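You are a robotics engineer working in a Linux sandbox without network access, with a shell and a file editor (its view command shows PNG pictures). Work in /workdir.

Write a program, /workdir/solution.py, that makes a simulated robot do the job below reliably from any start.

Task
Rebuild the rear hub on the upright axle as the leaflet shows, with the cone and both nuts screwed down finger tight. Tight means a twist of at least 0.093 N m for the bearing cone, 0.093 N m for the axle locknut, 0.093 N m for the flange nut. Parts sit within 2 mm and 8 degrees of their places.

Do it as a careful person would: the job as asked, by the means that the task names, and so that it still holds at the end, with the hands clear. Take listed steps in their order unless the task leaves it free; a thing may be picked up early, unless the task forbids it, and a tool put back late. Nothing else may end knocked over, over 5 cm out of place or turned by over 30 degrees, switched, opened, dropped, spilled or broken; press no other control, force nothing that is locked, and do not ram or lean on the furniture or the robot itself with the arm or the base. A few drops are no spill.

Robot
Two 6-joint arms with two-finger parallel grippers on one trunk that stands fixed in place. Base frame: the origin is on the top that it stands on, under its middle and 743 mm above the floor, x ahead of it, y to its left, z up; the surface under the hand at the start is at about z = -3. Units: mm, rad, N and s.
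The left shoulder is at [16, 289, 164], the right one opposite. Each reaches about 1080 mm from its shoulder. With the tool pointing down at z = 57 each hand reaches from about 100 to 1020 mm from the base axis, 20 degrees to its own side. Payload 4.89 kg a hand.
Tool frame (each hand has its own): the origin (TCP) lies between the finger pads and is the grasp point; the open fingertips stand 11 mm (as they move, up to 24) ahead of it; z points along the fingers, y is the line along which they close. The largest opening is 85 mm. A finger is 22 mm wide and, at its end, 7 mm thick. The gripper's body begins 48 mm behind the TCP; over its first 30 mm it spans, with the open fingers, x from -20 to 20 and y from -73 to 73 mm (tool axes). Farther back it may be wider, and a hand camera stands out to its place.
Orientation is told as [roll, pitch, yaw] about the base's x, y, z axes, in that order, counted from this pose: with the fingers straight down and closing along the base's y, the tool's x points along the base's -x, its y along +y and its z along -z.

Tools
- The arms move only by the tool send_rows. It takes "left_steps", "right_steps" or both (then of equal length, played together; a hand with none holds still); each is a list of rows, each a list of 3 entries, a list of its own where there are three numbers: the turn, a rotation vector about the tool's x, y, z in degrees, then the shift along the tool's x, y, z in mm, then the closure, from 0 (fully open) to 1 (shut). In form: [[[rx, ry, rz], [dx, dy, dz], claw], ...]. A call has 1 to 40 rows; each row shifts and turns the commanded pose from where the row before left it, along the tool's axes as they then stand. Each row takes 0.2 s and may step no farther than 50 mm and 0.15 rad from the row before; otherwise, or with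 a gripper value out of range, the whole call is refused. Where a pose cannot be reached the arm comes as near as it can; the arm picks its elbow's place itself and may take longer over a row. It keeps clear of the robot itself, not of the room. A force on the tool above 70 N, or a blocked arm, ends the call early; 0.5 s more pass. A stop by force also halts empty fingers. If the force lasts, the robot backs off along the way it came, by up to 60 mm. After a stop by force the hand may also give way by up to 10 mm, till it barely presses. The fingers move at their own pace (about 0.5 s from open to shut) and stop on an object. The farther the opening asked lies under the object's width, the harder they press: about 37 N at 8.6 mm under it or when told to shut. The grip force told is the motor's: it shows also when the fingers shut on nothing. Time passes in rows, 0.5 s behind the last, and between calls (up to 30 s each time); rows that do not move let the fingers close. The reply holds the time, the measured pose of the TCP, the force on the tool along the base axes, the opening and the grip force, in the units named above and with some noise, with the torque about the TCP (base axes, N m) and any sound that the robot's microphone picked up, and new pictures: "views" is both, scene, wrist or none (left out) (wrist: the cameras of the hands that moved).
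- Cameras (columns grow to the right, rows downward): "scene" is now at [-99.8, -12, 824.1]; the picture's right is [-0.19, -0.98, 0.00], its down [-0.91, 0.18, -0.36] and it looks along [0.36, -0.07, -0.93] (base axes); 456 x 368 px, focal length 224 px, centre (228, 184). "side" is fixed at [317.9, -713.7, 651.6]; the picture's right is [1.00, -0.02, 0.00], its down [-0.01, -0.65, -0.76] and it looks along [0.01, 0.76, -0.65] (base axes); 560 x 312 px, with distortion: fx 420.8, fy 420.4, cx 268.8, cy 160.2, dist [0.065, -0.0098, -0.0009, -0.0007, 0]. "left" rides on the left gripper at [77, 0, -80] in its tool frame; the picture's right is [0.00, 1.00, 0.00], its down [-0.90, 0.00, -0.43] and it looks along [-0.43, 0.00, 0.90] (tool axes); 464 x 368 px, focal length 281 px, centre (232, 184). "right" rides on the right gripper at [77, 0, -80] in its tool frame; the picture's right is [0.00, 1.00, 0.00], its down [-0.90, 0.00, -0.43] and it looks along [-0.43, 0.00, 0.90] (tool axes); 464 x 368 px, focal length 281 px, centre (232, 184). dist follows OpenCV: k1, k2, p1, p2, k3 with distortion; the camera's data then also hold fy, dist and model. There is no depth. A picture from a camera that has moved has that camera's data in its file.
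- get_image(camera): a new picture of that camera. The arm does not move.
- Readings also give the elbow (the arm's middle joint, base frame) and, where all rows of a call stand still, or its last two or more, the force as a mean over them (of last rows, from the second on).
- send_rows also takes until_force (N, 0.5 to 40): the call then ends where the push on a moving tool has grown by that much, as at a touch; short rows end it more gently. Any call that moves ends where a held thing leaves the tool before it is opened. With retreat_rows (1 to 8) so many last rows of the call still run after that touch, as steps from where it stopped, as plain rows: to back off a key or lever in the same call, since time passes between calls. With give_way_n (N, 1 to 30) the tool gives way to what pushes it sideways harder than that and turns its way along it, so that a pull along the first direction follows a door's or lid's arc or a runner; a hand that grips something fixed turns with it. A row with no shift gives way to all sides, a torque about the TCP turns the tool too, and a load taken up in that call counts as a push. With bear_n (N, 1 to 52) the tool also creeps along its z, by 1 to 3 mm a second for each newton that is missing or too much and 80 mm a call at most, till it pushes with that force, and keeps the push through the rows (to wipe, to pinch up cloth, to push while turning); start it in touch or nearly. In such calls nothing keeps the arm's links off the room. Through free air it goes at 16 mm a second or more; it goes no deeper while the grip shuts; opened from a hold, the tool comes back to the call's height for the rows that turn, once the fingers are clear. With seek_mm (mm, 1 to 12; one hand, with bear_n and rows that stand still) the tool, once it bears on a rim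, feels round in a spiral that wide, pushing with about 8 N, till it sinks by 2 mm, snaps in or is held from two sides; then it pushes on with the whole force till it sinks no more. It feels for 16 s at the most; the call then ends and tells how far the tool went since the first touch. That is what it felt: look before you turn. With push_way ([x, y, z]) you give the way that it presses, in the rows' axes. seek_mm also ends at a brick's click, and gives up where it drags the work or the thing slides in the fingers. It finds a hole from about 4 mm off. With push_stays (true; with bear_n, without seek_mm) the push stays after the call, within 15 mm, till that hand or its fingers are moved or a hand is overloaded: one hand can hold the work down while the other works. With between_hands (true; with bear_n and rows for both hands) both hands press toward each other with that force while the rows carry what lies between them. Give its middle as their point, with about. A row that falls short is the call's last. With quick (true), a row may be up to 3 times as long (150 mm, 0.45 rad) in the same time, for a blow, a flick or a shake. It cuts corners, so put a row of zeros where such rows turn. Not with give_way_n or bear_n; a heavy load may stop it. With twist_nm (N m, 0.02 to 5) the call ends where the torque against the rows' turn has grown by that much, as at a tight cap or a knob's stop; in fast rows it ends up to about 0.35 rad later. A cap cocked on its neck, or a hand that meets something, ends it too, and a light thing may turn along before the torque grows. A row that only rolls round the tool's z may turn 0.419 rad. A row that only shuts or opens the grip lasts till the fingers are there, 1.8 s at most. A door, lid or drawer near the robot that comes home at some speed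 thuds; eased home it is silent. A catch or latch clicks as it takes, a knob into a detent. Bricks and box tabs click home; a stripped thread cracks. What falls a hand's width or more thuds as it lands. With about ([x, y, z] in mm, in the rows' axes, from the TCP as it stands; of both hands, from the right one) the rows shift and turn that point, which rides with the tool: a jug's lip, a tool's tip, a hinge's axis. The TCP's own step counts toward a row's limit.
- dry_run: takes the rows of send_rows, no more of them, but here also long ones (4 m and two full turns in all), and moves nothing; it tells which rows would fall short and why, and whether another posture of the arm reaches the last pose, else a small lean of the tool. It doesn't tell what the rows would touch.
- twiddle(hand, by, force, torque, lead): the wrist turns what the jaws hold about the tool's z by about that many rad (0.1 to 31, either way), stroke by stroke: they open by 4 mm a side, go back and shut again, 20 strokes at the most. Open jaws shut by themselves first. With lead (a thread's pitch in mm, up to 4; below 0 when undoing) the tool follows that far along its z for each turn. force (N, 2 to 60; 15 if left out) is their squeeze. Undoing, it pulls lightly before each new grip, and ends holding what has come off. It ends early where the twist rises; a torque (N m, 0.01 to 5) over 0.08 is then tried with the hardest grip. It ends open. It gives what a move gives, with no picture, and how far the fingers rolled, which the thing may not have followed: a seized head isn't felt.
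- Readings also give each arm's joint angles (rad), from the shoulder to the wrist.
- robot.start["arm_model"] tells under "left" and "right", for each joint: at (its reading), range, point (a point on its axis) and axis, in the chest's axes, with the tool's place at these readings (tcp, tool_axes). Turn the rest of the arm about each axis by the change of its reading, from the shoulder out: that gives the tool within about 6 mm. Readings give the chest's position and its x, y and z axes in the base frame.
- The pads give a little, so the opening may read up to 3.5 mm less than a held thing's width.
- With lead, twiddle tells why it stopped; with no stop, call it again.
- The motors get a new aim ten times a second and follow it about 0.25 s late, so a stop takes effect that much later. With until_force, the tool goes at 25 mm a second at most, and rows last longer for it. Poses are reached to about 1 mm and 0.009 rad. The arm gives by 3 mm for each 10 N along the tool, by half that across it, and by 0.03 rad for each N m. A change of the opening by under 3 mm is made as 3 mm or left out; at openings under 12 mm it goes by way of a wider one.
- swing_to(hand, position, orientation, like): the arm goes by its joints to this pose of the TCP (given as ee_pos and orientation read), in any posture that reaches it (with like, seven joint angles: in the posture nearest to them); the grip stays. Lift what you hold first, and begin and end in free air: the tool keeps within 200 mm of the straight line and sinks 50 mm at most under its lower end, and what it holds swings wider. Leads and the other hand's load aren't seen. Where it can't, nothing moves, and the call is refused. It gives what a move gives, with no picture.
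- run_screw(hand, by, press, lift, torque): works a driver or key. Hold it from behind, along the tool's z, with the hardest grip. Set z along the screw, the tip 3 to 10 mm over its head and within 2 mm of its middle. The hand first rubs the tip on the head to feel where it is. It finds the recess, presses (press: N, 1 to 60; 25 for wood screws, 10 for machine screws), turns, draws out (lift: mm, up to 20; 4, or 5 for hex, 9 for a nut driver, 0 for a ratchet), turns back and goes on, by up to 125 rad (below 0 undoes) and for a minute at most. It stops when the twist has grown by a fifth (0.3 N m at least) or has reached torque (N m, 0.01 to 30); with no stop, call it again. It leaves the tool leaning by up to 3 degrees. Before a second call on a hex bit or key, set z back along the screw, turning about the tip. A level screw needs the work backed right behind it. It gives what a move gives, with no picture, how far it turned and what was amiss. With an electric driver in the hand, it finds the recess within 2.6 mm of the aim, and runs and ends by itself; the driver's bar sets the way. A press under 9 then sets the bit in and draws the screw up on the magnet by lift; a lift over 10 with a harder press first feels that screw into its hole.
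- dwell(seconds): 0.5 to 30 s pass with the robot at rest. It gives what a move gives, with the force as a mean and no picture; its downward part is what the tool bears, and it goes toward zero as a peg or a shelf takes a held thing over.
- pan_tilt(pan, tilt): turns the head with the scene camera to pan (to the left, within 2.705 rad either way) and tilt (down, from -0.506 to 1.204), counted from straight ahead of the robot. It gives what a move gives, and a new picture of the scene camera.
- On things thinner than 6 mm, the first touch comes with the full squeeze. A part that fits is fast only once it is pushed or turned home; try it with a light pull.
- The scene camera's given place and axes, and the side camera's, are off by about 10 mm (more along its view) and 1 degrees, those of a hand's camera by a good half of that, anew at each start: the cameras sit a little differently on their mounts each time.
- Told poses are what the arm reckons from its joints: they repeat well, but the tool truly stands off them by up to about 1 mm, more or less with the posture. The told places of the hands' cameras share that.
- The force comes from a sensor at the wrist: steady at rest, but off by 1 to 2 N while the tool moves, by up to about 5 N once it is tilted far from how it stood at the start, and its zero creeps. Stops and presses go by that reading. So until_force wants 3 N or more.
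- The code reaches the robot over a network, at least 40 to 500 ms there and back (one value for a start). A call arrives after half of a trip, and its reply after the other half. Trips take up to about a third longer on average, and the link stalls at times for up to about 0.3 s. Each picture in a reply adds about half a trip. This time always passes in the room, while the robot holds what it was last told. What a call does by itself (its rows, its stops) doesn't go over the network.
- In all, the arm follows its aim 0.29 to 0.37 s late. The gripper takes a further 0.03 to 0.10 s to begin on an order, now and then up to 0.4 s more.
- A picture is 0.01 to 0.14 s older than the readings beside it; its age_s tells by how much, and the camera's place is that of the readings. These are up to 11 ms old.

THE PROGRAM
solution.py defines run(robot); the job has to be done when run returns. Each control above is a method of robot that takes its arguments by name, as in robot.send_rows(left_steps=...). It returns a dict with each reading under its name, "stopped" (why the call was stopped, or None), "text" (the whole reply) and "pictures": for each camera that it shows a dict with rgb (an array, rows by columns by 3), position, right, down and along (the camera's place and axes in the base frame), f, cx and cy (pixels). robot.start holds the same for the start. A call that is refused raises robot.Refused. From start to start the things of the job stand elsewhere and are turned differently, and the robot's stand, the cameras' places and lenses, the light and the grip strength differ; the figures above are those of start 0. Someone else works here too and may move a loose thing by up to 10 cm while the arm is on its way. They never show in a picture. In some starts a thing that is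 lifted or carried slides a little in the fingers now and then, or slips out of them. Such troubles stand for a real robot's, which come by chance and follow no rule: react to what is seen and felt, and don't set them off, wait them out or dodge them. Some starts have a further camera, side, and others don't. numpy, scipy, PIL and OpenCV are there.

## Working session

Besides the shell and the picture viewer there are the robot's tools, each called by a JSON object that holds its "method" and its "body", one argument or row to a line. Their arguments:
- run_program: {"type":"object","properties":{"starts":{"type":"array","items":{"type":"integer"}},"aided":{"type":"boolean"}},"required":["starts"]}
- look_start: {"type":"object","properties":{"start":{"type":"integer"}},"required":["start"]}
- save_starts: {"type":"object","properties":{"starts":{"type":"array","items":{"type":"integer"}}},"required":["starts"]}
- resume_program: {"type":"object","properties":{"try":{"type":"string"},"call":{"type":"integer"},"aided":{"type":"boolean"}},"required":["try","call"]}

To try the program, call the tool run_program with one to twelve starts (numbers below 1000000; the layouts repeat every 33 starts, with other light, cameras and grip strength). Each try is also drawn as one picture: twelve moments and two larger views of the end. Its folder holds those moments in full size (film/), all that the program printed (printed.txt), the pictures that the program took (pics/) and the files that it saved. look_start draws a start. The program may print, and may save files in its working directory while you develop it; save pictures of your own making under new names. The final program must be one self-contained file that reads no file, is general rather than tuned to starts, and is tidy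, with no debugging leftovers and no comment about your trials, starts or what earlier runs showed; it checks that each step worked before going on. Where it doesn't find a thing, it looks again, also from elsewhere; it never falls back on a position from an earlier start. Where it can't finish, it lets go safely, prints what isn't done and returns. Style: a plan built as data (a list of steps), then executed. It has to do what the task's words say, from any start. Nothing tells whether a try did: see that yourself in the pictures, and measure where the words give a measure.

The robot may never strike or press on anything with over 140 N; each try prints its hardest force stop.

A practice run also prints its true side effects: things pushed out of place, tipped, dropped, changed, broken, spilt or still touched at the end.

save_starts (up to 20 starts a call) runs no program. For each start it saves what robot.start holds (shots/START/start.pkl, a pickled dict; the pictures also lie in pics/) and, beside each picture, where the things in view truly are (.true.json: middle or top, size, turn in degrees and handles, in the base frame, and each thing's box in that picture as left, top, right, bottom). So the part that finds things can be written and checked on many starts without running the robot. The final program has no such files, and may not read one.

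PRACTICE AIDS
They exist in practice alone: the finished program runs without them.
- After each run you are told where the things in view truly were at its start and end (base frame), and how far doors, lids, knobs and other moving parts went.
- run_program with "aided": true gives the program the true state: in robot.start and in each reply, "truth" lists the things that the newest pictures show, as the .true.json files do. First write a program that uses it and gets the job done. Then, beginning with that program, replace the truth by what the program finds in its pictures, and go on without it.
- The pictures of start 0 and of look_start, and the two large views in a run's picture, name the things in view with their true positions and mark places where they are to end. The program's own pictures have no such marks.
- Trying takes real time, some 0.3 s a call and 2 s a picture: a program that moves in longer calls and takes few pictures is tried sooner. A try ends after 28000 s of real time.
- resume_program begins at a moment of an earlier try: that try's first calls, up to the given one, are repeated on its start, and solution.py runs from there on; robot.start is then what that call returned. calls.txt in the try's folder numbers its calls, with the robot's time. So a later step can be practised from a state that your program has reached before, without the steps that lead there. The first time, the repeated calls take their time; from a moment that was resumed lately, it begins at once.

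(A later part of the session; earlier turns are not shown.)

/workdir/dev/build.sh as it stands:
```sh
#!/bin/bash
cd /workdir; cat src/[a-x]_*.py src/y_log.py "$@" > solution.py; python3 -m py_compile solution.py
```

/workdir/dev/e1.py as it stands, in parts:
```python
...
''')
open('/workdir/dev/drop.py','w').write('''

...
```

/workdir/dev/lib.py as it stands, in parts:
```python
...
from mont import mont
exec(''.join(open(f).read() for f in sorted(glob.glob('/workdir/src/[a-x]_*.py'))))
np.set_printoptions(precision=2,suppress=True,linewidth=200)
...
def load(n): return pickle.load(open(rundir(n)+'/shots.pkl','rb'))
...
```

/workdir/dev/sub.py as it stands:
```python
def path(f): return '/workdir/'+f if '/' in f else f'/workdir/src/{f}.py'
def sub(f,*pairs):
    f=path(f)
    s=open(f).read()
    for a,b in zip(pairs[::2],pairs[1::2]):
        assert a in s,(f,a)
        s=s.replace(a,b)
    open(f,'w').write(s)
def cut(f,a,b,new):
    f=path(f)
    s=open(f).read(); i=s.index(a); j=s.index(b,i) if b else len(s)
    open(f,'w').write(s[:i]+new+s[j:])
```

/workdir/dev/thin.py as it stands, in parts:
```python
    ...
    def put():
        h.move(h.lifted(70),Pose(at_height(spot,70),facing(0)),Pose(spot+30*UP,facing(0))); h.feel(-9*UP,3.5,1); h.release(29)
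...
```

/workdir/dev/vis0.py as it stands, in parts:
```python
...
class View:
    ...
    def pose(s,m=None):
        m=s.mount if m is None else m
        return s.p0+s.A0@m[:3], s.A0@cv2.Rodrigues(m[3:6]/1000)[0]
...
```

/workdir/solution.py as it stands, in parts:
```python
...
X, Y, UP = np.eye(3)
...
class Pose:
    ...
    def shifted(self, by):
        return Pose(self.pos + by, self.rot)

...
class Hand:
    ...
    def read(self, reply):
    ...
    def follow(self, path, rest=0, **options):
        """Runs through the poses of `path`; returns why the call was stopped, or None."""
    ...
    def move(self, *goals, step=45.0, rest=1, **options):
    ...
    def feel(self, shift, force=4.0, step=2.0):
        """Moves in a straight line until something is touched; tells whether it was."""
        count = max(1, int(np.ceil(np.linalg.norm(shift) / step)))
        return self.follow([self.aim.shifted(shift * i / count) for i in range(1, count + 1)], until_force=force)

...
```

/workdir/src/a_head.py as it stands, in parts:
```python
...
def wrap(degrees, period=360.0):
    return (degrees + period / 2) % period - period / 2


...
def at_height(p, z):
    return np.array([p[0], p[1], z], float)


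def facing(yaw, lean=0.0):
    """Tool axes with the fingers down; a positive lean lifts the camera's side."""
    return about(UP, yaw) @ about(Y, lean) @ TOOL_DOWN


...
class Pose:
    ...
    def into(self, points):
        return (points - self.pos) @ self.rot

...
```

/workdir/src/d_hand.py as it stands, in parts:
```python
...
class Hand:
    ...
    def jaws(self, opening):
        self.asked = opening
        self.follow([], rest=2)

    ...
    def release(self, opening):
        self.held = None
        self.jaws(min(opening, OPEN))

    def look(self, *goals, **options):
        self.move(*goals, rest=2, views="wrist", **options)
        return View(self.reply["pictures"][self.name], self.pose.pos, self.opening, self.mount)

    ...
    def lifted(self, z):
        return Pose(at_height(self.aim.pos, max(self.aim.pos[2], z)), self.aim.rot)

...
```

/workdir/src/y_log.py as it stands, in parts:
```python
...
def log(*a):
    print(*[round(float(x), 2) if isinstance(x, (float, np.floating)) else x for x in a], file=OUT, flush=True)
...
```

```bash
cd /workdir && cat dev/thin.py dev/drop.py dev/sub.py; for f in l s d tr; do echo "--- $f"; cat dev/$f.sh; done
```

```text
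def run(robot):
  job=Job(robot)
  try:
    job.use('left'); job.measure_board(); job.measure_stand(); b=job.bench; h=job.hand
    b.pegs = [(b.home(step).pos + 2 * UP, step.shape.radius - 3) for step in PLAN if step.board=='right']
    b.boards['left']=Pose(np.array([900,900,0.]))
    b.places={s:b.home(s) for s in PLAN if s.board=='right' and not s.loose}
    step=PLAN[9]; job.fetch(step,None)
    spot=b.boards['right'].out([0,0,0])*[0,1,0]+[b.boards['right'].pos[0]+130,0,b.table]
    def put():
        h.move(h.lifted(70),Pose(at_height(spot,70),facing(0)),Pose(spot+30*UP,facing(0))); h.feel(-9*UP,3.5,1); h.release(29)
    put()
    for force,pinch,lean,two in [(3.5,2,0,1),(12,2,0,1),(25,2,0,1),(0,2,0,1),(0,4,0,1),(0,8,0,0),(12,8,0,0),(6,2,20,1),(0,1,0,1),(12,1,0,1),(6,4,20,1),(6,2,35,1)]*2:
        h.asked=40; h.look(h.lifted(70))
        t=min((t for t in h.reply['truth'] if t['name']=='thin washer'),key=lambda t:np.linalg.norm(t['centre']-spot))
        p=at_height(np.array(t['centre']),b.table); rot=facing(0,lean); h.asked=24
        g=Pose(p-rot@(-7*bool(lean),0,24),rot)
        h.move(g.shifted(5*UP)); h.feel(-20*UP,force or 3.5,0.8); z0,f0=h.pose.pos[2]-g.pos[2],h.force[2]
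        if not force: h.follow([h.aim.shifted(0.3*max(f0,0)*UP)])
        t0=h.reply['clock']
        h.jaws(17-pinch); z1,f1,o1,s1=h.pose.pos[2]-g.pos[2],h.force[2],h.opening,h.squeeze; dt=h.reply['clock']-t0
        try:
            h.move(h.aim.shifted(20*UP),step=6); robot.dwell(seconds=12); h.look()
        except Trouble as e: h.look()
        t=min((t for t in h.reply['truth'] if t['name']=='thin washer'),key=lambda t:np.linalg.norm(t['centre']-spot))
        ok=t['centre'][2]>b.table+6
        log('TRY',force,pinch,lean,'|',z0,f0,'|',z1,f1,o1,s1,dt,'|',ok,h.opening,h.squeeze,t['tilt'],h.pose.into(np.array(t['centre'])))
        if ok: put()
        else: h.release(29)
  except Trouble as e: print('GAVE UP',e)
  finally: dump()


def run(robot):
  job=Job(robot); rng=np.random.default_rng(int(robot.start['left_ee_pos'][0]*10))
  try:
    TAG[0]='survey'; job.survey(); checkpoint(job,'s')
    for i in [*rng.permutation([0,1,3,4,4,6,6,8,9,11,12,13])[:2],2]:
        step=PLAN[i]; TAG[0]=step.name; log('=====',step.name)
        dropped=False; shunned=None; job.unlucky=[]; job.fumbles=[]
        for k in range(6):
            try:
                job.fetch(step,shunned); h=job.hand
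                if not dropped:
                    h.move(h.lifted(rng.uniform(200,260))); h.asked=step.width+6; h.held=None
                    if i==2: h.asked=10; h.move(Pose(h.aim.pos+[-30,-30,-100],facing(rng.uniform(-90,90),15))); h.asked=30
                    h.follow([h.aim.shifted(12*j*unit(flat(h.tip-h.aim.pos))) for j in range(1,5 if i!=2 else 2)]); dropped=True; job.fumbles=[]; log('DROPPED'); continue
                options = [(0, Pose(job.seat(step, step.gap), about(UP, yaw)) @ h.held.inverse()) for yaw in range(0, 360, 15)]
                over = job.choose(options, step.width + 16, step).shifted((AXLE_HEIGHT - step.seat - step.gap + 20) * UP)
                inhand(job,step,h.look(*job.route(over))); log('RECOVERED',k); print(step.name,k); job.lay_down(step,0); break
            except (Trouble,robot.Refused) as t:
                log('TROUBLE',t); shunned=job.hand.name if isinstance(t,OutOfReach) else None; job.unlucky.append(job.chosen)
                with suppress(Trouble): job.let_go(step)
                if 'not found' in str(t): print('lost',step.name); break
        else: print('failed',step.name)
  except Trouble as e: print('GAVE UP',e)
  finally: dump()
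def path(f): return '/workdir/'+f if '/' in f else f'/workdir/src/{f}.py'
def sub(f,*pairs):
    f=path(f)
    s=open(f).read()
    for a,b in zip(pairs[::2],pairs[1::2]):
        assert a in s,(f,a)
        s=s.replace(a,b)
    open(f,'w').write(s)
def cut(f,a,b,new):
    f=path(f)
    s=open(f).read(); i=s.index(a); j=s.index(b,i) if b else len(s)
    open(f,'w').write(s[:i]+new+s[j:])
--- l
#!/bin/bash
# l.sh run start : condensed log
awk '/^   #/{ if ($0 ~ /heard|short|left the|leaves|slid|twi|roll/) print substr($0,1,420); next} /^CHECKPOINT|^chose|T axle stand/{next} {print substr($0,1,160)}' /workdir/runs/$(printf %03d $1)_start$2/log.txt
--- s
#!/bin/bash
# s.sh run start "step" [n] [raw]: log of one step
f=$(ls /workdir/runs/$(printf %03d $1)_start$2/log.txt)
if [ -n "$5" ]; then awk -v s="===== $3" 'index($0,"=====")==1{f=(index($0,s)==1)} f' $f | cut -c1-190 | head -${4:-30}
else awk -v s="===== $3" 'index($0,"=====")==1{f=(index($0,s)==1)} f' $f | awk '/^   #/{ if ($0 ~ /heard|short|left the|leaves|slid|twi|roll|lean/) print substr($0,1,260); next} /^CHECKPOINT|^chose/{next} {print substr($0,1,150)}' | head -${4:-30}; fi
--- d
#!/bin/bash
# d.sh run start step n : after the drop
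awk -v s="===== $3" 'index($0,"=====")==1{f=(index($0,s)==1)} f' /workdir/runs/$(printf %03d $1)_start$2/log.txt | sed -n '/DROPPED/,$p' | grep -v "^   #" | awk '/^chose/{c=$0;next} /^still/{print c; if($NF>0.4) next} /^peg/{next} {print}' | cut -c1-110 | head -${4:-20}; echo
--- tr
#!/bin/bash
# troubles per run
for d in /workdir/runs/$(printf %03d $1)_start*; do echo "--- $(basename $d)"; awk '/^=====/{s=$0} /^TROUBLE|^guess|^blocked|^touched|heard|^none/{ if(s!=""){print s; s=""}; print "   " substr($0,1,130)}' $d/log.txt | head -${2:-14}; done
```

```bash
cd /workdir && cat > dev/final.py <<'EOF'
import glob,re,subprocess,sys
src=''.join(open(f).read() for f in sorted(glob.glob('/workdir/src/[a-x]_*.py')))
lines=[l for l in src.split('\n') if not re.match(r'\s*(log|tag|show|dump|inhand)\(',l)]
s='\n'.join(lines)
s=re.sub(r'\n{4,}','\n\n\n',s).rstrip('\n')+'\n'
out=sys.argv[1] if len(sys.argv)>1 else '/workdir/solution.py'
open(out,'w').write(s)
subprocess.check_call(['python3','-m','py_compile',out])
print(len(s.split('\n')),'lines')
EOF
python3 dev/final.py /tmp/final.py; python3 -m pyflakes /tmp/final.py 2>&1 | head; grep TRY runs/033_*/log.txt | head -14 | cut -c1-200; ls runs | tail -3
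python3 - <<'EOF'
import sys; sys.path.insert(0,'/workdir/dev')
from sub import *
cut('dev/thin.py',"    for force,pinch","        h.asked=40","    for force,pinch,lean,two in [(3,2,0,1),(6,2,0,1),(10,2,0,1),(6,4,0,1),(6,1,0,1),(6,2,10,1),(6,2,20,1),(3,2,20,1),(6,4,20,1),(10,4,20,1),(6,2,35,1),(6,4,35,1)]*2:\n")
sub('dev/thin.py',"h.feel(-20*UP,force or 3.5,0.8); z0","h.feel(-20*UP,3.5,0.8); h.follow([h.aim.shifted(-force*i/4*UP) for i in range(1,5)],rest=2); z0",
 "        if not force: h.follow([h.aim.shifted(0.3*max(f0,0)*UP)])\n","",
 "h.move(h.aim.shifted(20*UP),step=6)","h.move(h.aim.shifted(26*UP),step=6)")
EOF
dev/build.sh dev/thin.py
```

```text
1356 lines
python3.13: No module named pyflakes
runs/033_start133/log.txt:TRY 3.5 2 0 | -0.14 0.8 | 1.46 3.4 15.5 0.5 6.0 | False 15.5 0.0 0 [-0.47  0.   43.7 ]
runs/033_start133/log.txt:TRY 12 2 0 | -0.04 0.7 | 1.26 3.6 15.5 0.4 5.9 | False 15.5 0.1 0 [-0.27 -0.2  43.2 ]
runs/033_start133/log.txt:TRY 25 2 0 | -0.14 1.9 | 1.46 4.0 15.5 0.8 6.0 | False 15.1 0.0 0 [ 0.23 -0.4  42.8 ]
runs/033_start133/log.txt:TRY 0 2 0 | -0.14 0.6 | 1.16 3.3 15.5 0.7 1.3 | False 15.1 0.0 0 [ 0.03  0.   43.7 ]
runs/033_start133/log.txt:TRY 0 4 0 | -0.24 0.6 | 1.66 3.5 13.7 0.5 6.0 | False 13.7 0.0 0 [-0.32  0.3  43.5 ]
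runs/033_start133/log.txt:TRY 0 8 0 | -0.04 0.9 | 1.56 3.4 9.7 0.8 1.5 | False 9.4 0.1 0 [ 0.02 -0.3  43.4 ]
runs/033_start133/log.txt:TRY 12 8 0 | -0.04 1.3 | 1.76 4.1 8.3 0.3 1.3 | False 8.3 0.1 0 [-0.17 -0.4  42.9 ]
runs/033_start133/log.txt:TRY 6 2 20 | 1.12 -0.5 | 2.02 0.6 15.1 1.2 1.3 | False 14.4 0.1 0 [-14.29  -0.21  43.65]
runs/033_start133/log.txt:TRY 0 1 0 | -0.24 0.8 | 1.46 3.4 15.5 0.3 1.5 | False 15.5 0.1 0 [-0.2  -0.01 43.8 ]
runs/033_start133/log.txt:TRY 12 1 0 | -0.04 1.4 | 1.36 3.1 15.8 0.9 1.3 | False 15.5 0.0 0 [-0.03 -0.3  43.6 ]
runs/033_start133/log.txt:TRY 6 4 20 | 1.32 -0.3 | 2.22 1.2 13.7 2.1 1.6 | False 12.2 0.1 0 [-13.73   0.07  44.17]
runs/033_start133/log.txt:TRY 6 2 35 | 2.09 -0.6 | 2.39 -0.7 15.1 0.4 1.3 | False 14.8 0.1 0 [-18.46  -0.03  42.4 ]
runs/033_start133/log.txt:TRY 3.5 2 0 | 0.06 0.9 | 1.36 4.1 14.8 0.2 1.3 | False 14.8 0.1 0 [ 0.2 -0.4 43.1]
runs/033_start133/log.txt:TRY 12 2 0 | -0.24 1.6 | 1.56 3.7 15.1 0.3 1.4 | False 14.8 0.0 0 [-0.5 -0.2 43.3]
032_start146
033_start133
033_start140
```

{"method": "run_program", "body": {
  "starts": [3,8],
  "aided": true
}}

```text
start 3: the program ran to its end; ended at 626 s after 240 calls; force stops 2, the hardest at 70 N; side effects: none; picture: runs/034_start3/film.png
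truly, at the start (base frame, mm): hub shell middle [377.0, 215.0, 45.0], turned -98.0 degrees; freehub body middle [149.0, 105.0, 14.0], turned 13.0 degrees; wide shim middle [285.0, 239.0, 14.0], turned -98.0 degrees; ball cage middle [274.0, 168.0, 16.0], turned -98.0 degrees; dust seal middle [264.0, 102.0, 15.0], turned -98.0 degrees; ball cage middle [321.0, -186.0, 16.0], turned -104.0 degrees; dust seal middle [288.0, -318.0, 15.0], turned -104.0 degrees; axle spacer middle [262.0, -172.0, 17.0], turned -104.0 degrees; thin washer middle [246.0, -238.0, 13.0], turned -104.0 degrees; thin washer middle [230.0, -304.0, 13.0], turned -104.0 degrees; serrated washer middle [188.0, -224.0, 14.0], turned -104.0 degrees; bearing cone middle [89.0, -206.0, 4.0], turned 49.0 degrees; axle locknut middle [204.0, -157.0, 16.0], turned -104.0 degrees; flange nut middle [172.0, -290.0, 18.0], turned -104.0 degrees; hub leaflet middle [515.0, -101.0, 128.0], turned -100.0 degrees; shell board middle [324.0, 162.0, 6.0], turned -98.0 degrees
truly, at the end (base frame, mm): hub shell middle [377.0, 215.0, 45.0], turned -98.0 degrees; freehub body middle [149.0, 105.0, 14.0], turned 13.0 degrees; wide shim middle [285.0, 239.0, 14.0], turned -98.0 degrees; ball cage middle [274.0, 168.0, 16.0], turned -98.0 degrees; dust seal middle [264.0, 102.0, 15.0], turned -98.0 degrees; ball cage middle [321.0, -186.0, 16.0], turned -104.0 degrees; dust seal middle [288.0, -318.0, 15.0], turned -104.0 degrees; axle spacer middle [262.0, -172.0, 17.0], turned -104.0 degrees; thin washer middle [361.0, -234.0, -4.0], turned -106.0 degrees; thin washer middle [230.0, -304.0, 13.0], turned -104.0 degrees; serrated washer middle [188.0, -224.0, 14.0], turned -104.0 degrees; bearing cone middle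 [89.0, -206.0, 4.0], turned 49.0 degrees; axle locknut middle [204.0, -157.0, 16.0], turned -104.0 degrees; flange nut middle [172.0, -290.0, 18.0], turned -104.0 degrees; nut board middle [246.0, -238.0, 6.0], turned -104.0 degrees; axle stand middle [277.0, -32.0, 96.0], turned -101.0 degrees

start 8: the program ran to its end; ended at 268 s after 92 calls; force stops 0; side effects: none; picture: runs/034_start8/film.png
truly, at the start (base frame, mm): hub shell middle [341.0, 241.0, 45.0], turned -23.0 degrees; freehub body middle [129.0, 104.0, 14.0], turned 30.0 degrees; wide shim middle [260.0, 262.0, 14.0], turned -96.0 degrees; ball cage middle [253.0, 191.0, 16.0], turned -96.0 degrees; dust seal middle [246.0, 125.0, 16.0], turned -96.0 degrees; ball cage middle [303.0, -145.0, 16.0], turned -86.0 degrees; dust seal middle [312.0, -281.0, 16.0], turned -86.0 degrees; axle spacer middle [243.0, -149.0, 17.0], turned -86.0 degrees; thin washer middle [248.0, -217.0, 14.0], turned -86.0 degrees; thin washer middle [252.0, -285.0, 14.0], turned -86.0 degrees; serrated washer middle [188.0, -221.0, 14.0], turned -86.0 degrees; bearing cone middle [298.0, 90.0, 14.0], turned -65.0 degrees; axle locknut middle [183.0, -153.0, 16.0], turned -86.0 degrees; flange nut middle [193.0, -289.0, 19.0], turned -86.0 degrees; hub leaflet middle [515.0, -63.0, 129.0], turned -92.0 degrees; club jersey middle [343.0, -517.0, 32.0], its own corners (two of the hem, then the upper outer ends) [[264.0, -505.0, -2.0], [341.0, -494.0, -2.0], [350.0, -617.0, -3.0], [290.0, -439.0, -1.0]], the middle of its top edge [430.0, -578.0, -2.0], 17% lying open
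truly, at the end (base frame, mm): hub shell middle [341.0, 241.0, 45.0], turned -23.0 degrees; freehub body middle [129.0, 104.0, 14.0], turned 30.0 degrees; wide shim middle [260.0, 262.0, 14.0], turned -96.0 degrees; ball cage middle [253.0, 191.0, 16.0], turned -96.0 degrees; dust seal middle [246.0, 125.0, 16.0], turned -96.0 degrees; ball cage middle [303.0, -145.0, 16.0], turned -86.0 degrees; dust seal middle [312.0, -281.0, 16.0], turned -86.0 degrees; axle spacer middle [243.0, -149.0, 17.0], turned -86.0 degrees; thin washer middle [385.0, -216.0, -3.0], turned -80.0 degrees; thin washer middle [252.0, -285.0, 14.0], turned -86.0 degrees; serrated washer middle [188.0, -221.0, 14.0], turned -86.0 degrees; bearing cone middle [298.0, 90.0, 14.0], turned -65.0 degrees; axle locknut middle [183.0, -153.0, 16.0], turned -86.0 degrees; flange nut middle [193.0, -289.0, 19.0], turned -86.0 degrees; nut board middle [248.0, -217.0, 6.0], turned -86.0 degrees; hub leaflet middle [515.0, -63.0, 129.0], turned -92.0 degrees
GAVE UP the left hand did not get to its place: stopped in row 8 (left hand): the held thing left the tool; the commanded pose is now the measured one
```

```bash
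cd /workdir && grep -h TRY runs/034_*/log.txt | cut -c1-200; tail -12 runs/034_start8/log.txt | cut -c1-250
```

```text
TRY 3 2 0 | 0.01 7.3 | 1.91 2.9 14.4 0.4 1.0 | False 14.4 0.1 0 [ 0.7 -0.1 50.1]
TRY 6 2 0 | 0.11 13.3 | 2.11 15.4 10.8 0.3 1.6 | False 14.4 0.1 0 [-0.5  -0.09 43.5 ]
TRY 10 2 0 | -0.09 21.2 | 1.91 3.1 13.9 0.0 1.0 | False 13.9 0.2 0 [-0.3 -0.1 50.1]
TRY 6 4 0 | 0.11 12.9 | 2.01 16.5 10.0 2.4 2.4 | False 13.2 0.0 0 [ 0.41  0.86 51.69]
TRY 6 1 0 | 0.11 12.9 | 1.61 15.4 15.6 2.3 1.4 | False 14.8 0.1 0 [ 0.1  0.1 51.1]
TRY 6 2 10 | 0.56 14.2 | 2.06 15.9 12.0 3.4 1.5 | False 15.1 0.0 0 [-9.73 -0.31 37.78]
TRY 6 2 20 | 1.46 4.1 | 1.86 5.8 15.6 1.0 1.3 | False 15.1 0.0 0 [-14.58  -0.01  47.38]
TRY 3 2 20 | 1.36 8.1 | 1.96 8.2 15.1 2.0 1.4 | False 14.4 0.1 0 [-14.67   0.91  46.16]
TRY 6 4 20 | 1.36 14.6 | 2.66 4.4 13.2 0.0 2.0 | False 12.8 0.1 0 [-13.26   6.19  50.7 ]
TRY 10 4 20 | 1.36 24.4 | 2.26 24.0 11.2 0.9 2.2 | False 13.2 0.0 0 [-9.65 -3.18 36.53]
TRY 6 2 35 | 2.44 16.1 | 2.54 16.4 14.8 0.7 1.4 | False 14.4 0.1 0 [-20.52  -0.38  48.03]
TRY 6 4 35 | 2.44 16.2 | 2.94 14.8 10.0 3.2 1.6 | False 13.2 0.0 0 [-10.12  -0.28  35.59]
TRY 3 2 0 | 0.11 6.9 | 1.91 10.6 14.8 0.9 1.4 | False 14.4 0.0 0 [ 0.2  0.1 45.7]
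TRY 6 2 0 | 0.11 13.0 | 1.81 16.1 15.1 1.8 1.4 | False 14.8 0.3 0 [-0.1 -0.1 49.5]
TRY 10 2 0 | 0.11 20.9 | 1.51 1.0 15.1 0.6 2.6 | False 14.8 0.0 0 [-0.3  5.  49.9]
TRY 6 4 0 | 0.21 13.3 | 2.01 1.3 12.8 0.0 1.6 | False 12.8 0.0 0 [ 0.6   3.1  50.59]
TRY 6 1 0 | 0.21 13.0 | 1.61 16.4 15.1 2.3 1.4 | False 14.4 0.0 0 [ 0.9  0.6 37.3]
TRY 6 2 10 | 0.56 14.2 | 2.36 3.7 11.5 0.7 1.7 | False 15.1 0.2 0 [-10.32  -0.75  50.08]
TRY 6 2 20 | 1.46 15.3 | 1.86 15.3 16.1 3.7 1.8 | False 14.8 0.1 0 [-14.2    0.4   49.84]
TRY 3 2 20 | 1.66 8.0 | 1.96 8.6 14.8 2.6 1.4 | False 13.7 0.0 0 [-10.88   0.1   38.39]
TRY 6 4 20 | 1.36 15.4 | 2.56 15.0 13.2 8.3 1.5 | False 13.2 0.1 0 [-11.55  -0.8   37.72]
TRY 10 4 20 | 1.56 24.6 | 2.06 2.9 13.7 0.5 1.3 | False 13.7 0.0 0 [-13.48  -0.09  50.08]
TRY 6 2 35 | 2.64 16.8 | 2.64 17.1 15.1 2.4 1.4 | False 14.8 0.0 0 [-22.57   0.2   47.47]
TRY 6 4 35 | 2.54 17.2 | 2.64 14.5 10.0 3.2 1.6 | False 12.4 0.2 0 [-8.37  0.4  34.43]
TRY 3 2 0 | -0.14 6.8 | 0.26 6.5 16.8 3.9 6.0 | False 14.4 0.0 0 [-0.2  -1.19 45.  ]
TRY 6 2 0 | -0.24 12.8 | -0.04 12.7 16.8 2.2 6.0 | False 15.2 0.0 0 [ 0.19 -0.89 43.  ]
TRY 10 2 0 | -0.34 21.5 | -0.14 20.7 17.6 3.8 6.0 | False 15.6 0.1 0 [ 0.18  0.04 38.9 ]
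TRY 6 4 0 | -0.14 12.1 | 0.16 12.2 16.8 4.9 6.0 | False 14.0 0.1 0 [ 1.09  2.7  48.7 ]
TRY 6 1 0 | -0.14 13.1 | 0.66 1.0 16.8 0.6 2.1 | False 16.4 0.1 0 [-0.8 -0.4 49.2]
TRY 6 2 10 | 0.21 12.9 | 0.51 12.5 16.8 3.0 6.0 | False 15.2 0.0 0 [-8.94  0.28 39.85]
TRY 6 2 20 | 1.01 12.3 | 1.41 13.9 16.4 3.2 6.0 | True 16.4 3.0 0 [-5.78 -0.14 24.81]
TRY 6 2 10 | 0.21 12.9 | 0.51 12.5 16.8 3.0 6.0 | False 15.2 0.0 0 [-8.94  0.28 39.85]
   # 78 l 233.9 [ 375.1 -217.2   37.8] F [-1.7 -1.6 -1.8] Tz -0.04 o 29.1 0.0
   # 79 l 235.5 [ 375.3 -216.9   70. ] F [-1.4 -0.7 -2. ] Tz -0.04 o 40.0 0.0
   # 80 l 237.0 [ 379.  -217.    25.5] F [-2.1 -0.2 -0.3] Tz -0.01 o 24.0 0.0
   # 81 l 239.3 [ 379.  -217.3   22. ] F [-1.7 -0.9 -0.2] Tz -0.06 o 24.4 0.2 stopped in row 9 (left hand): the force on the tool changed by as much as was asked; the commanded pose now lies on the row's line, as far along as the tool got
   # 82 l 241.3 [ 378.9 -217.5   21.9] F [-2.5 -0.9 12.3] Tz -0.03 o 24.8 1.1
   # 83 l 247.3 [ 379.3 -216.4   22.3] F [-2.1  1.3 13.9] Tz -0.07 o 16.4 3.2
   # 84 l 249.6 [ 378.3 -216.7   41.9] F [-2.2 -1.1 -1. ] Tz -0.08 o 16.4 2.9
   # 85 l 251.8 [ 380.  -216.8   48.2] F [-1.6 -0.7 -0.7] Tz -0.05 o 16.4 3.0
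   # 86 l 265.6 [ 380.  -216.8   48.3] F [-1.8 -0.6 -0.7] Tz -0.04 o 16.4 3.0
TRY 6 2 20 | 1.01 12.3 | 1.41 13.9 16.4 3.2 6.0 | True 16.4 3.0 0 [-5.78 -0.14 24.81]
   # 87 l 267.8 [ 378.5 -216.3   26.6] F [-0.1 -0.1 -0.6] Tz 0.02 o 14.8 0.0 stopped in row 8 (left hand): the held thing left the tool; the commanded pose is now the measured one
```

```bash
cd /workdir && for d in runs/030_start10*; do awk '/^=====/{s=$0} /^grasped/{print s, $0}' $d/log.txt | tr '\n' ';' | sed 's/===== //g; s/grasped//g'; echo; done | cut -c1-480; grep -n -B3 -A3 grasped runs/034_start8/log.txt | cut -c1-150;  grep -n -B3 -A3 grasped runs/034_start3/log.txt | cut -c1-150; grep -n '"shim"\|"washer"\|"serrated"' src/b_shapes.py; grep -n -A6 "def finger_length" src/*.py
```

```text
lower dust seal  28.9 19.5;lower ball cage  26.3 20.8;hub shell  18.9 20.3;wide shim  36.6 19.9;freehub body  34.4 19.8;freehub body  34.4 19.8;upper ball cage  25.5 19.7;bearing cone  16.6 20.4;upper dust seal  28.9 20.0;axle spacer  15.5 17.2;first thin washer  17.0 18.5;second thin washer  17.0 17.8;axle locknut  16.6 18.8;serrated washer  23.3 19.3;flange nut  14.8 18.6;
lower dust seal  28.8 31.9;lower ball cage  25.6 32.5;hub shell  18.9 34.2;wide shim  38.1 40.4;freehub body  34.4 32.3;upper ball cage  26.4 40.4;bearing cone  16.3 29.6;upper dust seal  30.1 40.4;axle spacer  16.0 29.3;first thin washer  18.4 19.7;second thin washer  18.4 19.7;axle locknut  17.3 30.5;serrated washer  24.0 17.8;flange nut  14.7 30.9;
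lower dust seal  28.7 33.5;lower ball cage  26.4 33.9;hub shell  18.8 32.6;wide shim  36.8 33.1;freehub body  34.5 32.8;upper ball cage  25.5 33.3;bearing cone  16.5 26.3;upper dust seal  28.7 33.3;axle spacer  15.1 29.8;first thin washer  17.1 19.7;second thin washer  17.1 16.7;axle locknut  16.8 31.4;serrated washer  23.2 16.4;flange nut  14.8 41.9;
lower dust seal  28.7 19.9;lower ball cage  25.5 19.6;lower ball cage  26.4 15.6;hub shell  18.3 15.0;wide shim  38.0 19.3;freehub body  33.9 19.9;upper ball cage  26.4 16.2;upper ball cage  26.1 19.3;
lower dust seal  28.8 22.1;lower ball cage  25.6 21.7;hub shell  18.4 15.9;wide shim  36.8 21.7;freehub body  34.0 21.5;upper ball cage  25.6 21.5;bearing cone  16.4 15.5;upper dust seal  28.8 21.8;axle spacer  15.6 15.6;first thin washer  17.2 22.1;second thin washer  17.2 21.3;axle locknut  16.8 14.1;serrated washer  23.2 20.8;flange nut  14.8 18.5;
lower dust seal  28.8 38.3;lower ball cage  26.3 31.6;hub shell  18.7 32.3;wide shim  36.7 34.8;freehub body  34.6 39.2;upper ball cage  25.6 39.1;upper ball cage  25.9 38.9;bearing cone  16.6 34.0;upper dust seal  28.8 38.8;axle spacer  15.8 27.2;first thin washer  17.3 19.9;second thin washer  17.3 19.5;axle locknut  16.9 30.1;serrated washer  23.0 19.2;flange nut  14.8 28.6;
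28-   # 19 l 61.9 [ 247.8 -216.6   33.3] F [-0.3 -0.1 -0.5] Tz 0.03 o 28.8 0.0
29-   # 20 l 63.3 [ 247.8 -216.6   33.3] F [-0.3 -0.1 -0.4] Tz 0.01 o 20.8 0.1
30-   # 21 l 65.1 [ 248.4 -216.7   33.3] F [-0.3 -0.5 -0.4] Tz 0.03 o 17.2 21.1
31:grasped 17.2 21.1
32-   # 22 l 66.9 [ 248.4 -217.    48.2] F [-0.4 -0.5 -0.5] Tz 0.0 o 17.2 21.4
33-   # 23 l 69.5 [ 378.3 -216.3   25.4] F [-0.3 -0.7 -0.7] Tz 0.03 o 17.2 21.1
34-   # 24 l 71.9 [ 378.2 -216.7   19.9] F [-0.4 -0.3 -0.1] Tz 0.03 o 17.2 21.0 stopped in row 9 (left hand): the force on the tool changed by as much
28-   # 19 l 61.7 [ 246.6 -236.7   32.5] F [ 0.  -0.3  0.3] Tz 0.01 o 29.2 0.0
29-   # 20 l 63.1 [ 246.6 -236.7   32.4] F [0.1 0.1 0. ] Tz 0.02 o 21.1 0.2
30-   # 21 l 64.5 [ 246.6 -236.7   32.4] F [ 0.1 -0.1  0.4] Tz 0.0 o 18.4 22.4
31:grasped 18.4 22.4
32-   # 22 l 66.3 [ 246.7 -236.9   47.4] F [-0.1 -0.1 -0.3] Tz -0.01 o 18.4 22.3
33-   # 23 l 68.8 [ 375.9 -238.1   25.5] F [-0.3 -0.4  0.1] Tz 0.02 o 18.4 22.3
34-   # 24 l 71.3 [ 376.1 -238.2   19.7] F [-0.2 -0.6  0.7] Tz 0.0 o 18.4 21.7 stopped in row 9 (left hand): the force on the tool changed by as much 
src/c_vision.py:10:def finger_length(opening):
src/c_vision.py-11-    """How far the fingertips stand ahead of the TCP."""
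src/c_vision.py-12-    return float(np.interp(opening, [0, 17, 25, 40, 60, 72, 85], [24, 24, 23.6, 22.3, 18.8, 15.5, 11]))
src/c_vision.py-13-
src/c_vision.py-14-
src/c_vision.py-15-def sample(image, pixels, order=cv2.INTER_LINEAR):
src/c_vision.py-16-    pixels = pixels.astype(np.float32)
```

```bash
cd /workdir && for f in runs/03[12]_*/log.txt runs/02[0-9]_*/log.txt; do if grep -q "===== wide shim" $f && grep -q DROPPED $f; then echo $f; awk -v s="===== wide shim" 'index($0,"=====")==1{f=(index($0,s)==1)} f' $f | sed -n '/DROPPED/,$p' | grep -B5 -A2 "^grasped" | cut -c1-130 | head -10;  awk -v s="===== wide shim" 'index($0,"=====")==1{f=(index($0,s)==1)} f' $f | grep "recognised\|inhand"; fi; done | head -60
```

```text
runs/032_start146/log.txt
still there [-0.73  0.29  0.  ] 0.62
   # 98 r 289.6 [294.4 331.2  39.4] F [-1.   0.7 -0.9] Tz -0.06 o 49.2 0.0
   # 99 r 291.3 [294.4 331.1  35.2] F [-0.8  0.3 -1.1] Tz -0.03 o 49.2 0.0
   # 100 r 292.7 [294.4 331.1  35.2] F [-0.5  0.  -1.1] Tz 0.0 o 41.2 0.0
   # 101 r 294.0 [294.4 331.1  35.3] F [-0.9  0.  -0.9] Tz -0.01 o 38.0 28.7
grasped 38.0 28.7
   # 102 r 295.7 [294.2 331.2  49.8] F [-1.   0.6 -1.6] Tz -0.07 o 38.0 28.7
   # 103 dry True [324.63  49.16 141.59] -0.0
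--
still there [-0.25 -0.72  0.  ] 0.81
inhand 37 TRUE off [ 0.7  0.2 -0.9] tilt 0 0
recognised [297.84 330.35  15.5 ] 3.55 0.34 [] TRUE off [ 148.2 -334.3  -17.5] tilt 0
recognised [445.67  -3.8   -1.15] 0.88 0.74 [] TRUE off [ 0.3 -0.2 -0.8] tilt 0
inhand 53 TRUE off [ 0.9  0.5 -0.9] tilt 0 0
runs/028_start10/log.txt
still there [-0.68  0.07  0.  ] 0.73
   # 82 r 268.6 [261.  245.   40.5] F [-1.3  0.2  2.1] Tz -0.03 o 49.3 0.1
   # 83 r 270.4 [261.  244.8  36.2] F [-1.4  0.   1.9] Tz -0.01 o 49.3 0.1
   # 84 r 272.3 [261.  244.7  36.2] F [-1.4 -0.2  1.8] Tz 0.01 o 41.2 0.1
   # 85 r 274.4 [261.  244.8  36.3] F [-2.1  0.4  2.2] Tz -0.04 o 36.9 20.9
grasped 36.9 20.9
inhand 36 TRUE off [-0.4 -0.  -1.3] tilt 0 0
   # 86 r 276.4 [261.2 244.7  52. ] F [-1.3  0.   1.1] Tz -0.04 o 36.9 20.3
inhand 32 TRUE off [-0.7  0.1 -1.3] tilt 0 0
inhand 36 TRUE off [-0.4 -0.  -1.3] tilt 0 0
inhand 37 TRUE off [ 0.3  0.  -1.3] tilt 1 0
runs/028_start23/log.txt
still there [-0.21 -0.39  0.  ] 0.72
   # 84 r 257.3 [294.4 256.3  38.3] F [ 0.4 -0.6 -0.1] Tz 0.01 o 49.1 0.1
   # 85 r 259.1 [294.4 256.5  34.6] F [ 0.1 -0.7 -0.3] Tz -0.02 o 49.1 0.1
   # 86 r 260.4 [294.4 256.5  34.6] F [-0.1 -0.8 -0.7] Tz -0.01 o 41.1 0.0
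   # 87 r 262.5 [294.4 256.5  34.7] F [-0.2 -0.9 -0.2] Tz -0.01 o 38.1 42.2
grasped 38.1 42.2
inhand 37 TRUE off [ 0.1 -0.3 -1. ] tilt 25 24
   # 88 r 264.4 [294.4 256.2  49. ] F [-0.2  0.2 -0.7] Tz 0.0 o 38.1 42.0
inhand 32 TRUE off [ 0.4  0.5 -1.1] tilt 0 0
recognised [296.34 253.51  14.97] 23.61 0.7 [] TRUE off [-0.3  0.5 -1. ] tilt 24
inhand 37 TRUE off [ 0.1 -0.3 -1. ] tilt 25 24
inhand 38 TRUE off [-0.5 -0.2 -0.4] tilt 2 0
```

```bash
cd /workdir && awk -v s="===== wide shim" 'index($0,"=====")==1{f=(index($0,s)==1)} f' runs/032_start146/log.txt | sed -n '/-1.15/,$p' | cut -c1-150 | head -24; grep -n -i "shim\|washer\|serrated" src/b_shapes.py; python3 - <<'EOF'
import json,glob
for s in (3,8,4,5):
    T=json.load(open(glob.glob(f'/workdir/shots/{s}/**/*scene*.true.json',recursive=True)[0]))
    T=T if isinstance(T,list) else T.get('things',T)
    print([ (t['name'],t.get('size')) for t in T if any(k in t['name'] for k in ('washer','shim'))])
EOF
grep -h TRY runs/033_start140/log.txt | cut -c1-120; grep -h grasped runs/033_*/log.txt
```

```text
recognised [445.67  -3.8   -1.15] 0.88 0.74 [] TRUE off [ 0.3 -0.2 -0.8] tilt 0
   # 140 dry True [443.82  -7.74  23.66] 64.29
chose 64.29 30.0 2.0 2.74 2.74
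   # 141 r 404.3 [443.4  -7.6  97.6] F [-0.6 -0.3 -0.5] Tz -0.02 o 48.8 0.0
   # 142 r 406.0 [443.6  -7.6  35.2] F [-0.4 -0.7 -0.3] Tz -0.01 o 48.8 0.0
still there [-0.25 -0.72  0.  ] 0.81
   # 143 r 407.4 [443.7  -7.7  28.3] F [-0.7 -0.5 -0.2] Tz -0.02 o 48.8 0.0
   # 144 r 409.9 [443.7  -7.7  21.1] F [-0.7 -0.5 -0.2] Tz -0.02 o 48.8 0.1
   # 145 r 411.3 [443.6  -7.7  21.8] F [-1.6 -1.   1.7] Tz -0.01 o 41.2 1.1
   # 146 r 412.8 [444.1  -7.8  22.3] F [-1.7  0.3  3.7] Tz -0.04 o 36.9 18.4
grasped 36.9 18.4
   # 147 r 414.5 [443.8  -8.1  35.5] F [-0.5 -0.7 -1. ] Tz -0.02 o 36.9 18.0
   # 148 dry True [324.92  49.16 145.65] -0.0
chose -0.0 30.08 0 0.26 0.26
   # 149 r 420.2 [324.9  49.6 242.4] F [-0.5  0.3 -1.1] Tz -0.03 o 36.9 17.9
inhand 53 TRUE off [ 0.9  0.5 -0.9] tilt 0 0
RECOVERED 2
   # 150 dry True [439.26  64.21  33.97] -80.0
chose -80.0 30.08 -14.46 -14.38 -14.38
   # 151 r 426.7 [440.1  65.   34. ] F [ 0.6  0.7 -0.6] Tz -0.05 o 36.9 18.1
   # 152 r 430.1 [439.9  64.9  23. ] F [ 0.1  0.9 -0.2] Tz -0.04 o 36.9 17.6 stopped in row 14 (right hand): the force on the tool changed by as much 
   # 153 r 431.4 [439.9  64.9  23. ] F [ 0.8  0.7 -0.3] Tz -0.09 o 49.6 0.2
   # 154 r 433.0 [439.6  64.9  93.4] F [ 0.8  1.1 -0.8] Tz -0.1 o 49.6 0.1
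123:    shim=ring(18.5, 10.0, 1.8),
128:    washer=ring(8.5, 5.0, 1.8),
130:    serrated=ring(11.5, 5.0, 2.5),
[('wide shim', [37.0, 37.0, 2.0]), ('thin washer', [17.0, 17.0, 2.0]), ('thin washer', [17.0, 17.0, 2.0]), ('serrated washer', [23.0, 23.0, 2.0])]
[('wide shim', [37.0, 37.0, 2.0]), ('thin washer', [17.0, 17.0, 2.0]), ('thin washer', [17.0, 17.0, 2.0]), ('serrated washer', [23.0, 23.0, 2.0])]
[('wide shim', [37.0, 37.0, 2.0]), ('thin washer', [17.0, 17.0, 2.0]), ('thin washer', [17.0, 17.0, 2.0]), ('serrated washer', [23.0, 23.0, 2.0])]
[('wide shim', [37.0, 37.0, 2.0]), ('thin washer', [17.0, 17.0, 2.0]), ('thin washer', [17.0, 17.0, 2.0]), ('serrated washer', [23.0, 23.0, 2.0])]
TRY 3.5 2 0 | -0.21 1.0 | 1.49 1.3 14.8 0.1 2.4 | False 14.8 0.1 0 [ 0.   -4.31 44.81]
TRY 12 2 0 | -0.01 2.0 | 1.79 1.2 15.1 0.1 2.0 | False 15.1 0.1 0 [ 0.21 -3.26 43.9 ]
TRY 25 2 0 | -0.11 3.0 | 1.29 4.3 14.0 14.6 1.8 | False 15.1 0.0 0 [-0.72 -1.13 42.91]
TRY 0 2 0 | -0.41 1.1 | 0.89 3.5 15.7 1.1 1.4 | False 15.1 0.0 0 [ 1.5  -0.62 42.6 ]
TRY 0 4 0 | -0.31 1.1 | 1.79 1.3 12.8 0.2 1.7 | False 12.8 0.1 0 [-1.    1.21 44.6 ]
TRY 0 8 0 | -0.31 0.9 | 1.59 1.1 10.1 0.0 1.8 | False 10.1 0.1 0 [ 0.29  0.81 44.5 ]
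TRY 12 8 0 | -0.11 1.4 | 1.69 0.8 9.5 0.2 1.8 | False 9.5 0.0 0 [-0.11  1.7  44.3 ]
TRY 6 2 20 | 1.15 1.7 | 1.45 1.2 16.7 19.8 1.1 | True 16.7 20.1 0 [-7.54 -0.53 24.08]
grasped 18.4 21.1
grasped 17.3 17.9
```

```bash
cd /workdir && python3 - <<'EOF'
import sys; sys.path.insert(0,'/workdir/dev')
from sub import *
cut('dev/thin.py',"    def put():","  except Trouble as e: print","""    def put():
        try: h.move(h.lifted(60),Pose(at_height(spot,60),h.aim.rot),Pose(spot+30*UP,h.aim.rot)); h.feel(-9*UP,3.5,1)
        except Trouble as e: log('TRY lost',e)
        h.release(29)
    put()
    rng=np.random.default_rng(int(robot.start['left_ee_pos'][0]*10))
    for k in range(30):
        lean,across,rel,pinch,push=rng.choice([15,25,35,45]),rng.choice([5,7,9,11]),rng.choice([0,11,22]),rng.choice([2,4]),rng.choice([0,0,2])
        h.asked=40; h.look(h.lifted(70))
        t=min((t for t in h.reply['truth'] if t['name']=='thin washer'),key=lambda t:np.linalg.norm(t['centre']-spot))
        p=at_height(np.array(t['centre']),b.table); rot=facing(wrap(t['yaw']+rel,45),lean); h.asked=21
        g=Pose(p-rot@(-across,0,24),rot)
        h.move(g.shifted(9*UP)); h.feel(-20*UP,3.5,0.8)
        if push: h.follow([h.aim.shifted(-push*UP)],rest=1)
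        z0,f0=h.pose.pos[2]-g.pos[2]-(11-across)*np.sin(np.radians(lean)),h.force[2]
        t0=h.reply['clock']; zz=h.pose.pos[2]; ac=-h.pose.into(p+0.9*UP)[0]
        h.jaws(17-pinch); z1,f1,o1,s1=h.pose.pos[2]-zz,h.force[2],h.opening,h.squeeze; dt=h.reply['clock']-t0
        try:
            h.move(h.aim.shifted(22*UP),step=6); robot.dwell(seconds=4); h.look()
        except Trouble as e: h.look()
        t=min((t for t in h.reply['truth'] if t['name']=='thin washer'),key=lambda t:np.linalg.norm(t['centre']-spot))
        ok=t['centre'][2]>b.table+6
        log('TRY',lean,across,rel,pinch,push,'|',ac,z0,f0,'|',z1,f1,o1,s1,dt,'|',ok,h.opening,h.squeeze,t['tilt'],h.pose.into(np.array(t['centre'])) if ok else '')
        if ok: put()
        else: h.release(29)
""")
EOF
dev/build.sh dev/thin.py
```

```text
(no output)
```

{"method": "run_program", "body": {
  "starts": [3,8,133],
  "aided": true
}}

```text
start 3: the program ran to its end; ended at 264 s after 114 calls; force stops 0; side effects: wh leaflet is still touched; picture: runs/035_start3/film.png
truly, at the start (base frame, mm): hub shell middle [377.0, 215.0, 45.0], turned -98.0 degrees; freehub body middle [149.0, 105.0, 14.0], turned 13.0 degrees; wide shim middle [285.0, 239.0, 14.0], turned -98.0 degrees; ball cage middle [274.0, 168.0, 16.0], turned -98.0 degrees; dust seal middle [264.0, 102.0, 15.0], turned -98.0 degrees; ball cage middle [321.0, -186.0, 16.0], turned -104.0 degrees; dust seal middle [288.0, -318.0, 15.0], turned -104.0 degrees; axle spacer middle [262.0, -172.0, 17.0], turned -104.0 degrees; thin washer middle [246.0, -238.0, 13.0], turned -104.0 degrees; thin washer middle [230.0, -304.0, 13.0], turned -104.0 degrees; serrated washer middle [188.0, -224.0, 14.0], turned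 -104.0 degrees; bearing cone middle [89.0, -206.0, 4.0], turned 49.0 degrees; axle locknut middle [204.0, -157.0, 16.0], turned -104.0 degrees; flange nut middle [172.0, -290.0, 18.0], turned -104.0 degrees; hub leaflet middle [515.0, -101.0, 128.0], turned -100.0 degrees; shell board middle [324.0, 162.0, 6.0], turned -98.0 degrees
truly, at the end (base frame, mm): hub shell middle [377.0, 215.0, 45.0], turned -98.0 degrees; freehub body middle [149.0, 105.0, 14.0], turned 13.0 degrees; wide shim middle [285.0, 239.0, 14.0], turned -98.0 degrees; ball cage middle [274.0, 168.0, 16.0], turned -98.0 degrees; dust seal middle [264.0, 102.0, 15.0], turned -98.0 degrees; ball cage middle [321.0, -186.0, 16.0], turned -104.0 degrees; dust seal middle [288.0, -318.0, 15.0], turned -104.0 degrees; axle spacer middle [262.0, -172.0, 17.0], turned -104.0 degrees; thin washer middle [378.0, -238.0, -4.0], turned -103.0 degrees; thin washer middle [230.0, -304.0, 13.0], turned -104.0 degrees; serrated washer middle [188.0, -224.0, 14.0], turned -104.0 degrees; bearing cone middle [89.0, -206.0, 4.0], turned 49.0 degrees; axle locknut middle [204.0, -157.0, 16.0], turned -104.0 degrees; flange nut middle [172.0, -290.0, 18.0], turned -104.0 degrees; nut board middle [246.0, -238.0, 6.0], turned -104.0 degrees; hub leaflet middle [597.0, -109.0, 142.0], turned -101.0 degrees
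GAVE UP the left hand did not get to its place: fell short

start 8: the program ran to its end; ended at 582 s after 271 calls; force stops 0; side effects: none; picture: runs/035_start8/film.png
truly, at the start (base frame, mm): hub shell middle [341.0, 241.0, 45.0], turned -23.0 degrees; freehub body middle [129.0, 104.0, 14.0], turned 30.0 degrees; wide shim middle [260.0, 262.0, 14.0], turned -96.0 degrees; ball cage middle [253.0, 191.0, 16.0], turned -96.0 degrees; dust seal middle [246.0, 125.0, 16.0], turned -96.0 degrees; ball cage middle [303.0, -145.0, 16.0], turned -86.0 degrees; dust seal middle [312.0, -281.0, 16.0], turned -86.0 degrees; axle spacer middle [243.0, -149.0, 17.0], turned -86.0 degrees; thin washer middle [248.0, -217.0, 14.0], turned -86.0 degrees; thin washer middle [252.0, -285.0, 14.0], turned -86.0 degrees; serrated washer middle [188.0, -221.0, 14.0], turned -86.0 degrees; bearing cone middle [298.0, 90.0, 14.0], turned -65.0 degrees; axle locknut middle [183.0, -153.0, 16.0], turned -86.0 degrees; flange nut middle [193.0, -289.0, 19.0], turned -86.0 degrees; hub leaflet middle [515.0, -63.0, 129.0], turned -92.0 degrees; club jersey middle [343.0, -517.0, 32.0], its own corners (two of the hem, then the upper outer ends) [[264.0, -505.0, -2.0], [341.0, -494.0, -2.0], [350.0, -617.0, -3.0], [290.0, -439.0, -1.0]], the middle of its top edge [430.0, -578.0, -2.0], 17% lying open
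truly, at the end (base frame, mm): hub shell middle [341.0, 241.0, 45.0], turned -23.0 degrees; freehub body middle [129.0, 104.0, 14.0], turned 30.0 degrees; wide shim middle [260.0, 262.0, 14.0], turned -96.0 degrees; ball cage middle [253.0, 191.0, 16.0], turned -96.0 degrees; dust seal middle [246.0, 125.0, 16.0], turned -96.0 degrees; ball cage middle [299.0, -145.0, 16.0], turned -86.0 degrees; dust seal middle [308.0, -280.0, 16.0], turned -86.0 degrees; axle spacer middle [239.0, -149.0, 17.0], turned -86.0 degrees; thin washer middle [343.0, -211.0, -3.0], turned -72.0 degrees; thin washer middle [249.0, -284.0, 14.0], turned -86.0 degrees; serrated washer middle [184.0, -221.0, 14.0], turned -86.0 degrees; bearing cone middle [298.0, 90.0, 14.0], turned -65.0 degrees; axle locknut middle [180.0, -153.0, 16.0], turned -86.0 degrees; flange nut middle [189.0, -288.0, 19.0], turned -86.0 degrees; nut board middle [243.0, -216.0, 6.0], turned -86.0 degrees; axle stand middle [277.0, -19.0, 97.0], turned -95.0 degrees

start 133: the program ran to its end; ended at 215 s after 89 calls; force stops 1, the hardest at 70 N; side effects: wh leaflet is still touched; wh leaflet does not stay where it was left; picture: runs/035_start133/film.png
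truly, at the start (base frame, mm): hub shell middle [335.0, 246.0, 42.0], turned -92.0 degrees; freehub body middle [123.0, 60.0, 11.0], turned 70.0 degrees; wide shim middle [241.0, 260.0, 11.0], turned -92.0 degrees; ball cage middle [238.0, 188.0, 14.0], turned -92.0 degrees; dust seal middle [235.0, 122.0, 13.0], turned -92.0 degrees; ball cage middle [329.0, -187.0, 14.0], turned -109.0 degrees; dust seal middle [285.0, -316.0, 13.0], turned -109.0 degrees; axle spacer middle [272.0, -168.0, 14.0], turned -109.0 degrees; thin washer middle [250.0, -232.0, 11.0], turned -109.0 degrees; thin washer middle [229.0, -297.0, 11.0], turned -109.0 degrees; serrated washer middle [194.0, -213.0, 12.0], turned -109.0 degrees; bearing cone middle [359.0, -45.0, 2.0], turned -171.0 degrees; axle locknut middle [216.0, -149.0, 13.0], turned -109.0 degrees; flange nut middle [172.0, -277.0, 16.0], turned -109.0 degrees; hub leaflet middle [527.0, 7.0, 126.0], turned -102.0 degrees; shell board middle [288.0, 188.0, 3.0], turned -92.0 degrees
truly, at the end (base frame, mm): hub shell middle [335.0, 246.0, 42.0], turned -92.0 degrees; freehub body middle [123.0, 60.0, 11.0], turned 70.0 degrees; wide shim middle [241.0, 260.0, 11.0], turned -92.0 degrees; ball cage middle [238.0, 188.0, 14.0], turned -92.0 degrees; dust seal middle [235.0, 122.0, 13.0], turned -92.0 degrees; ball cage middle [329.0, -187.0, 14.0], turned -109.0 degrees; dust seal middle [285.0, -316.0, 13.0], turned -109.0 degrees; axle spacer middle [272.0, -168.0, 14.0], turned -109.0 degrees; thin washer middle [412.0, -212.0, -6.0], turned 80.0 degrees; thin washer middle [229.0, -297.0, 11.0], turned -109.0 degrees; serrated washer middle [194.0, -213.0, 12.0], turned -109.0 degrees; bearing cone middle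 [359.0, -45.0, 2.0], turned -171.0 degrees; axle locknut middle [216.0, -149.0, 13.0], turned -109.0 degrees; flange nut middle [172.0, -277.0, 16.0], turned -109.0 degrees; nut board middle [250.0, -232.0, 3.0], turned -109.0 degrees; axle stand middle [275.0, -22.0, 94.0], turned -92.0 degrees
GAVE UP the left hand did not get to its place: fell short
```

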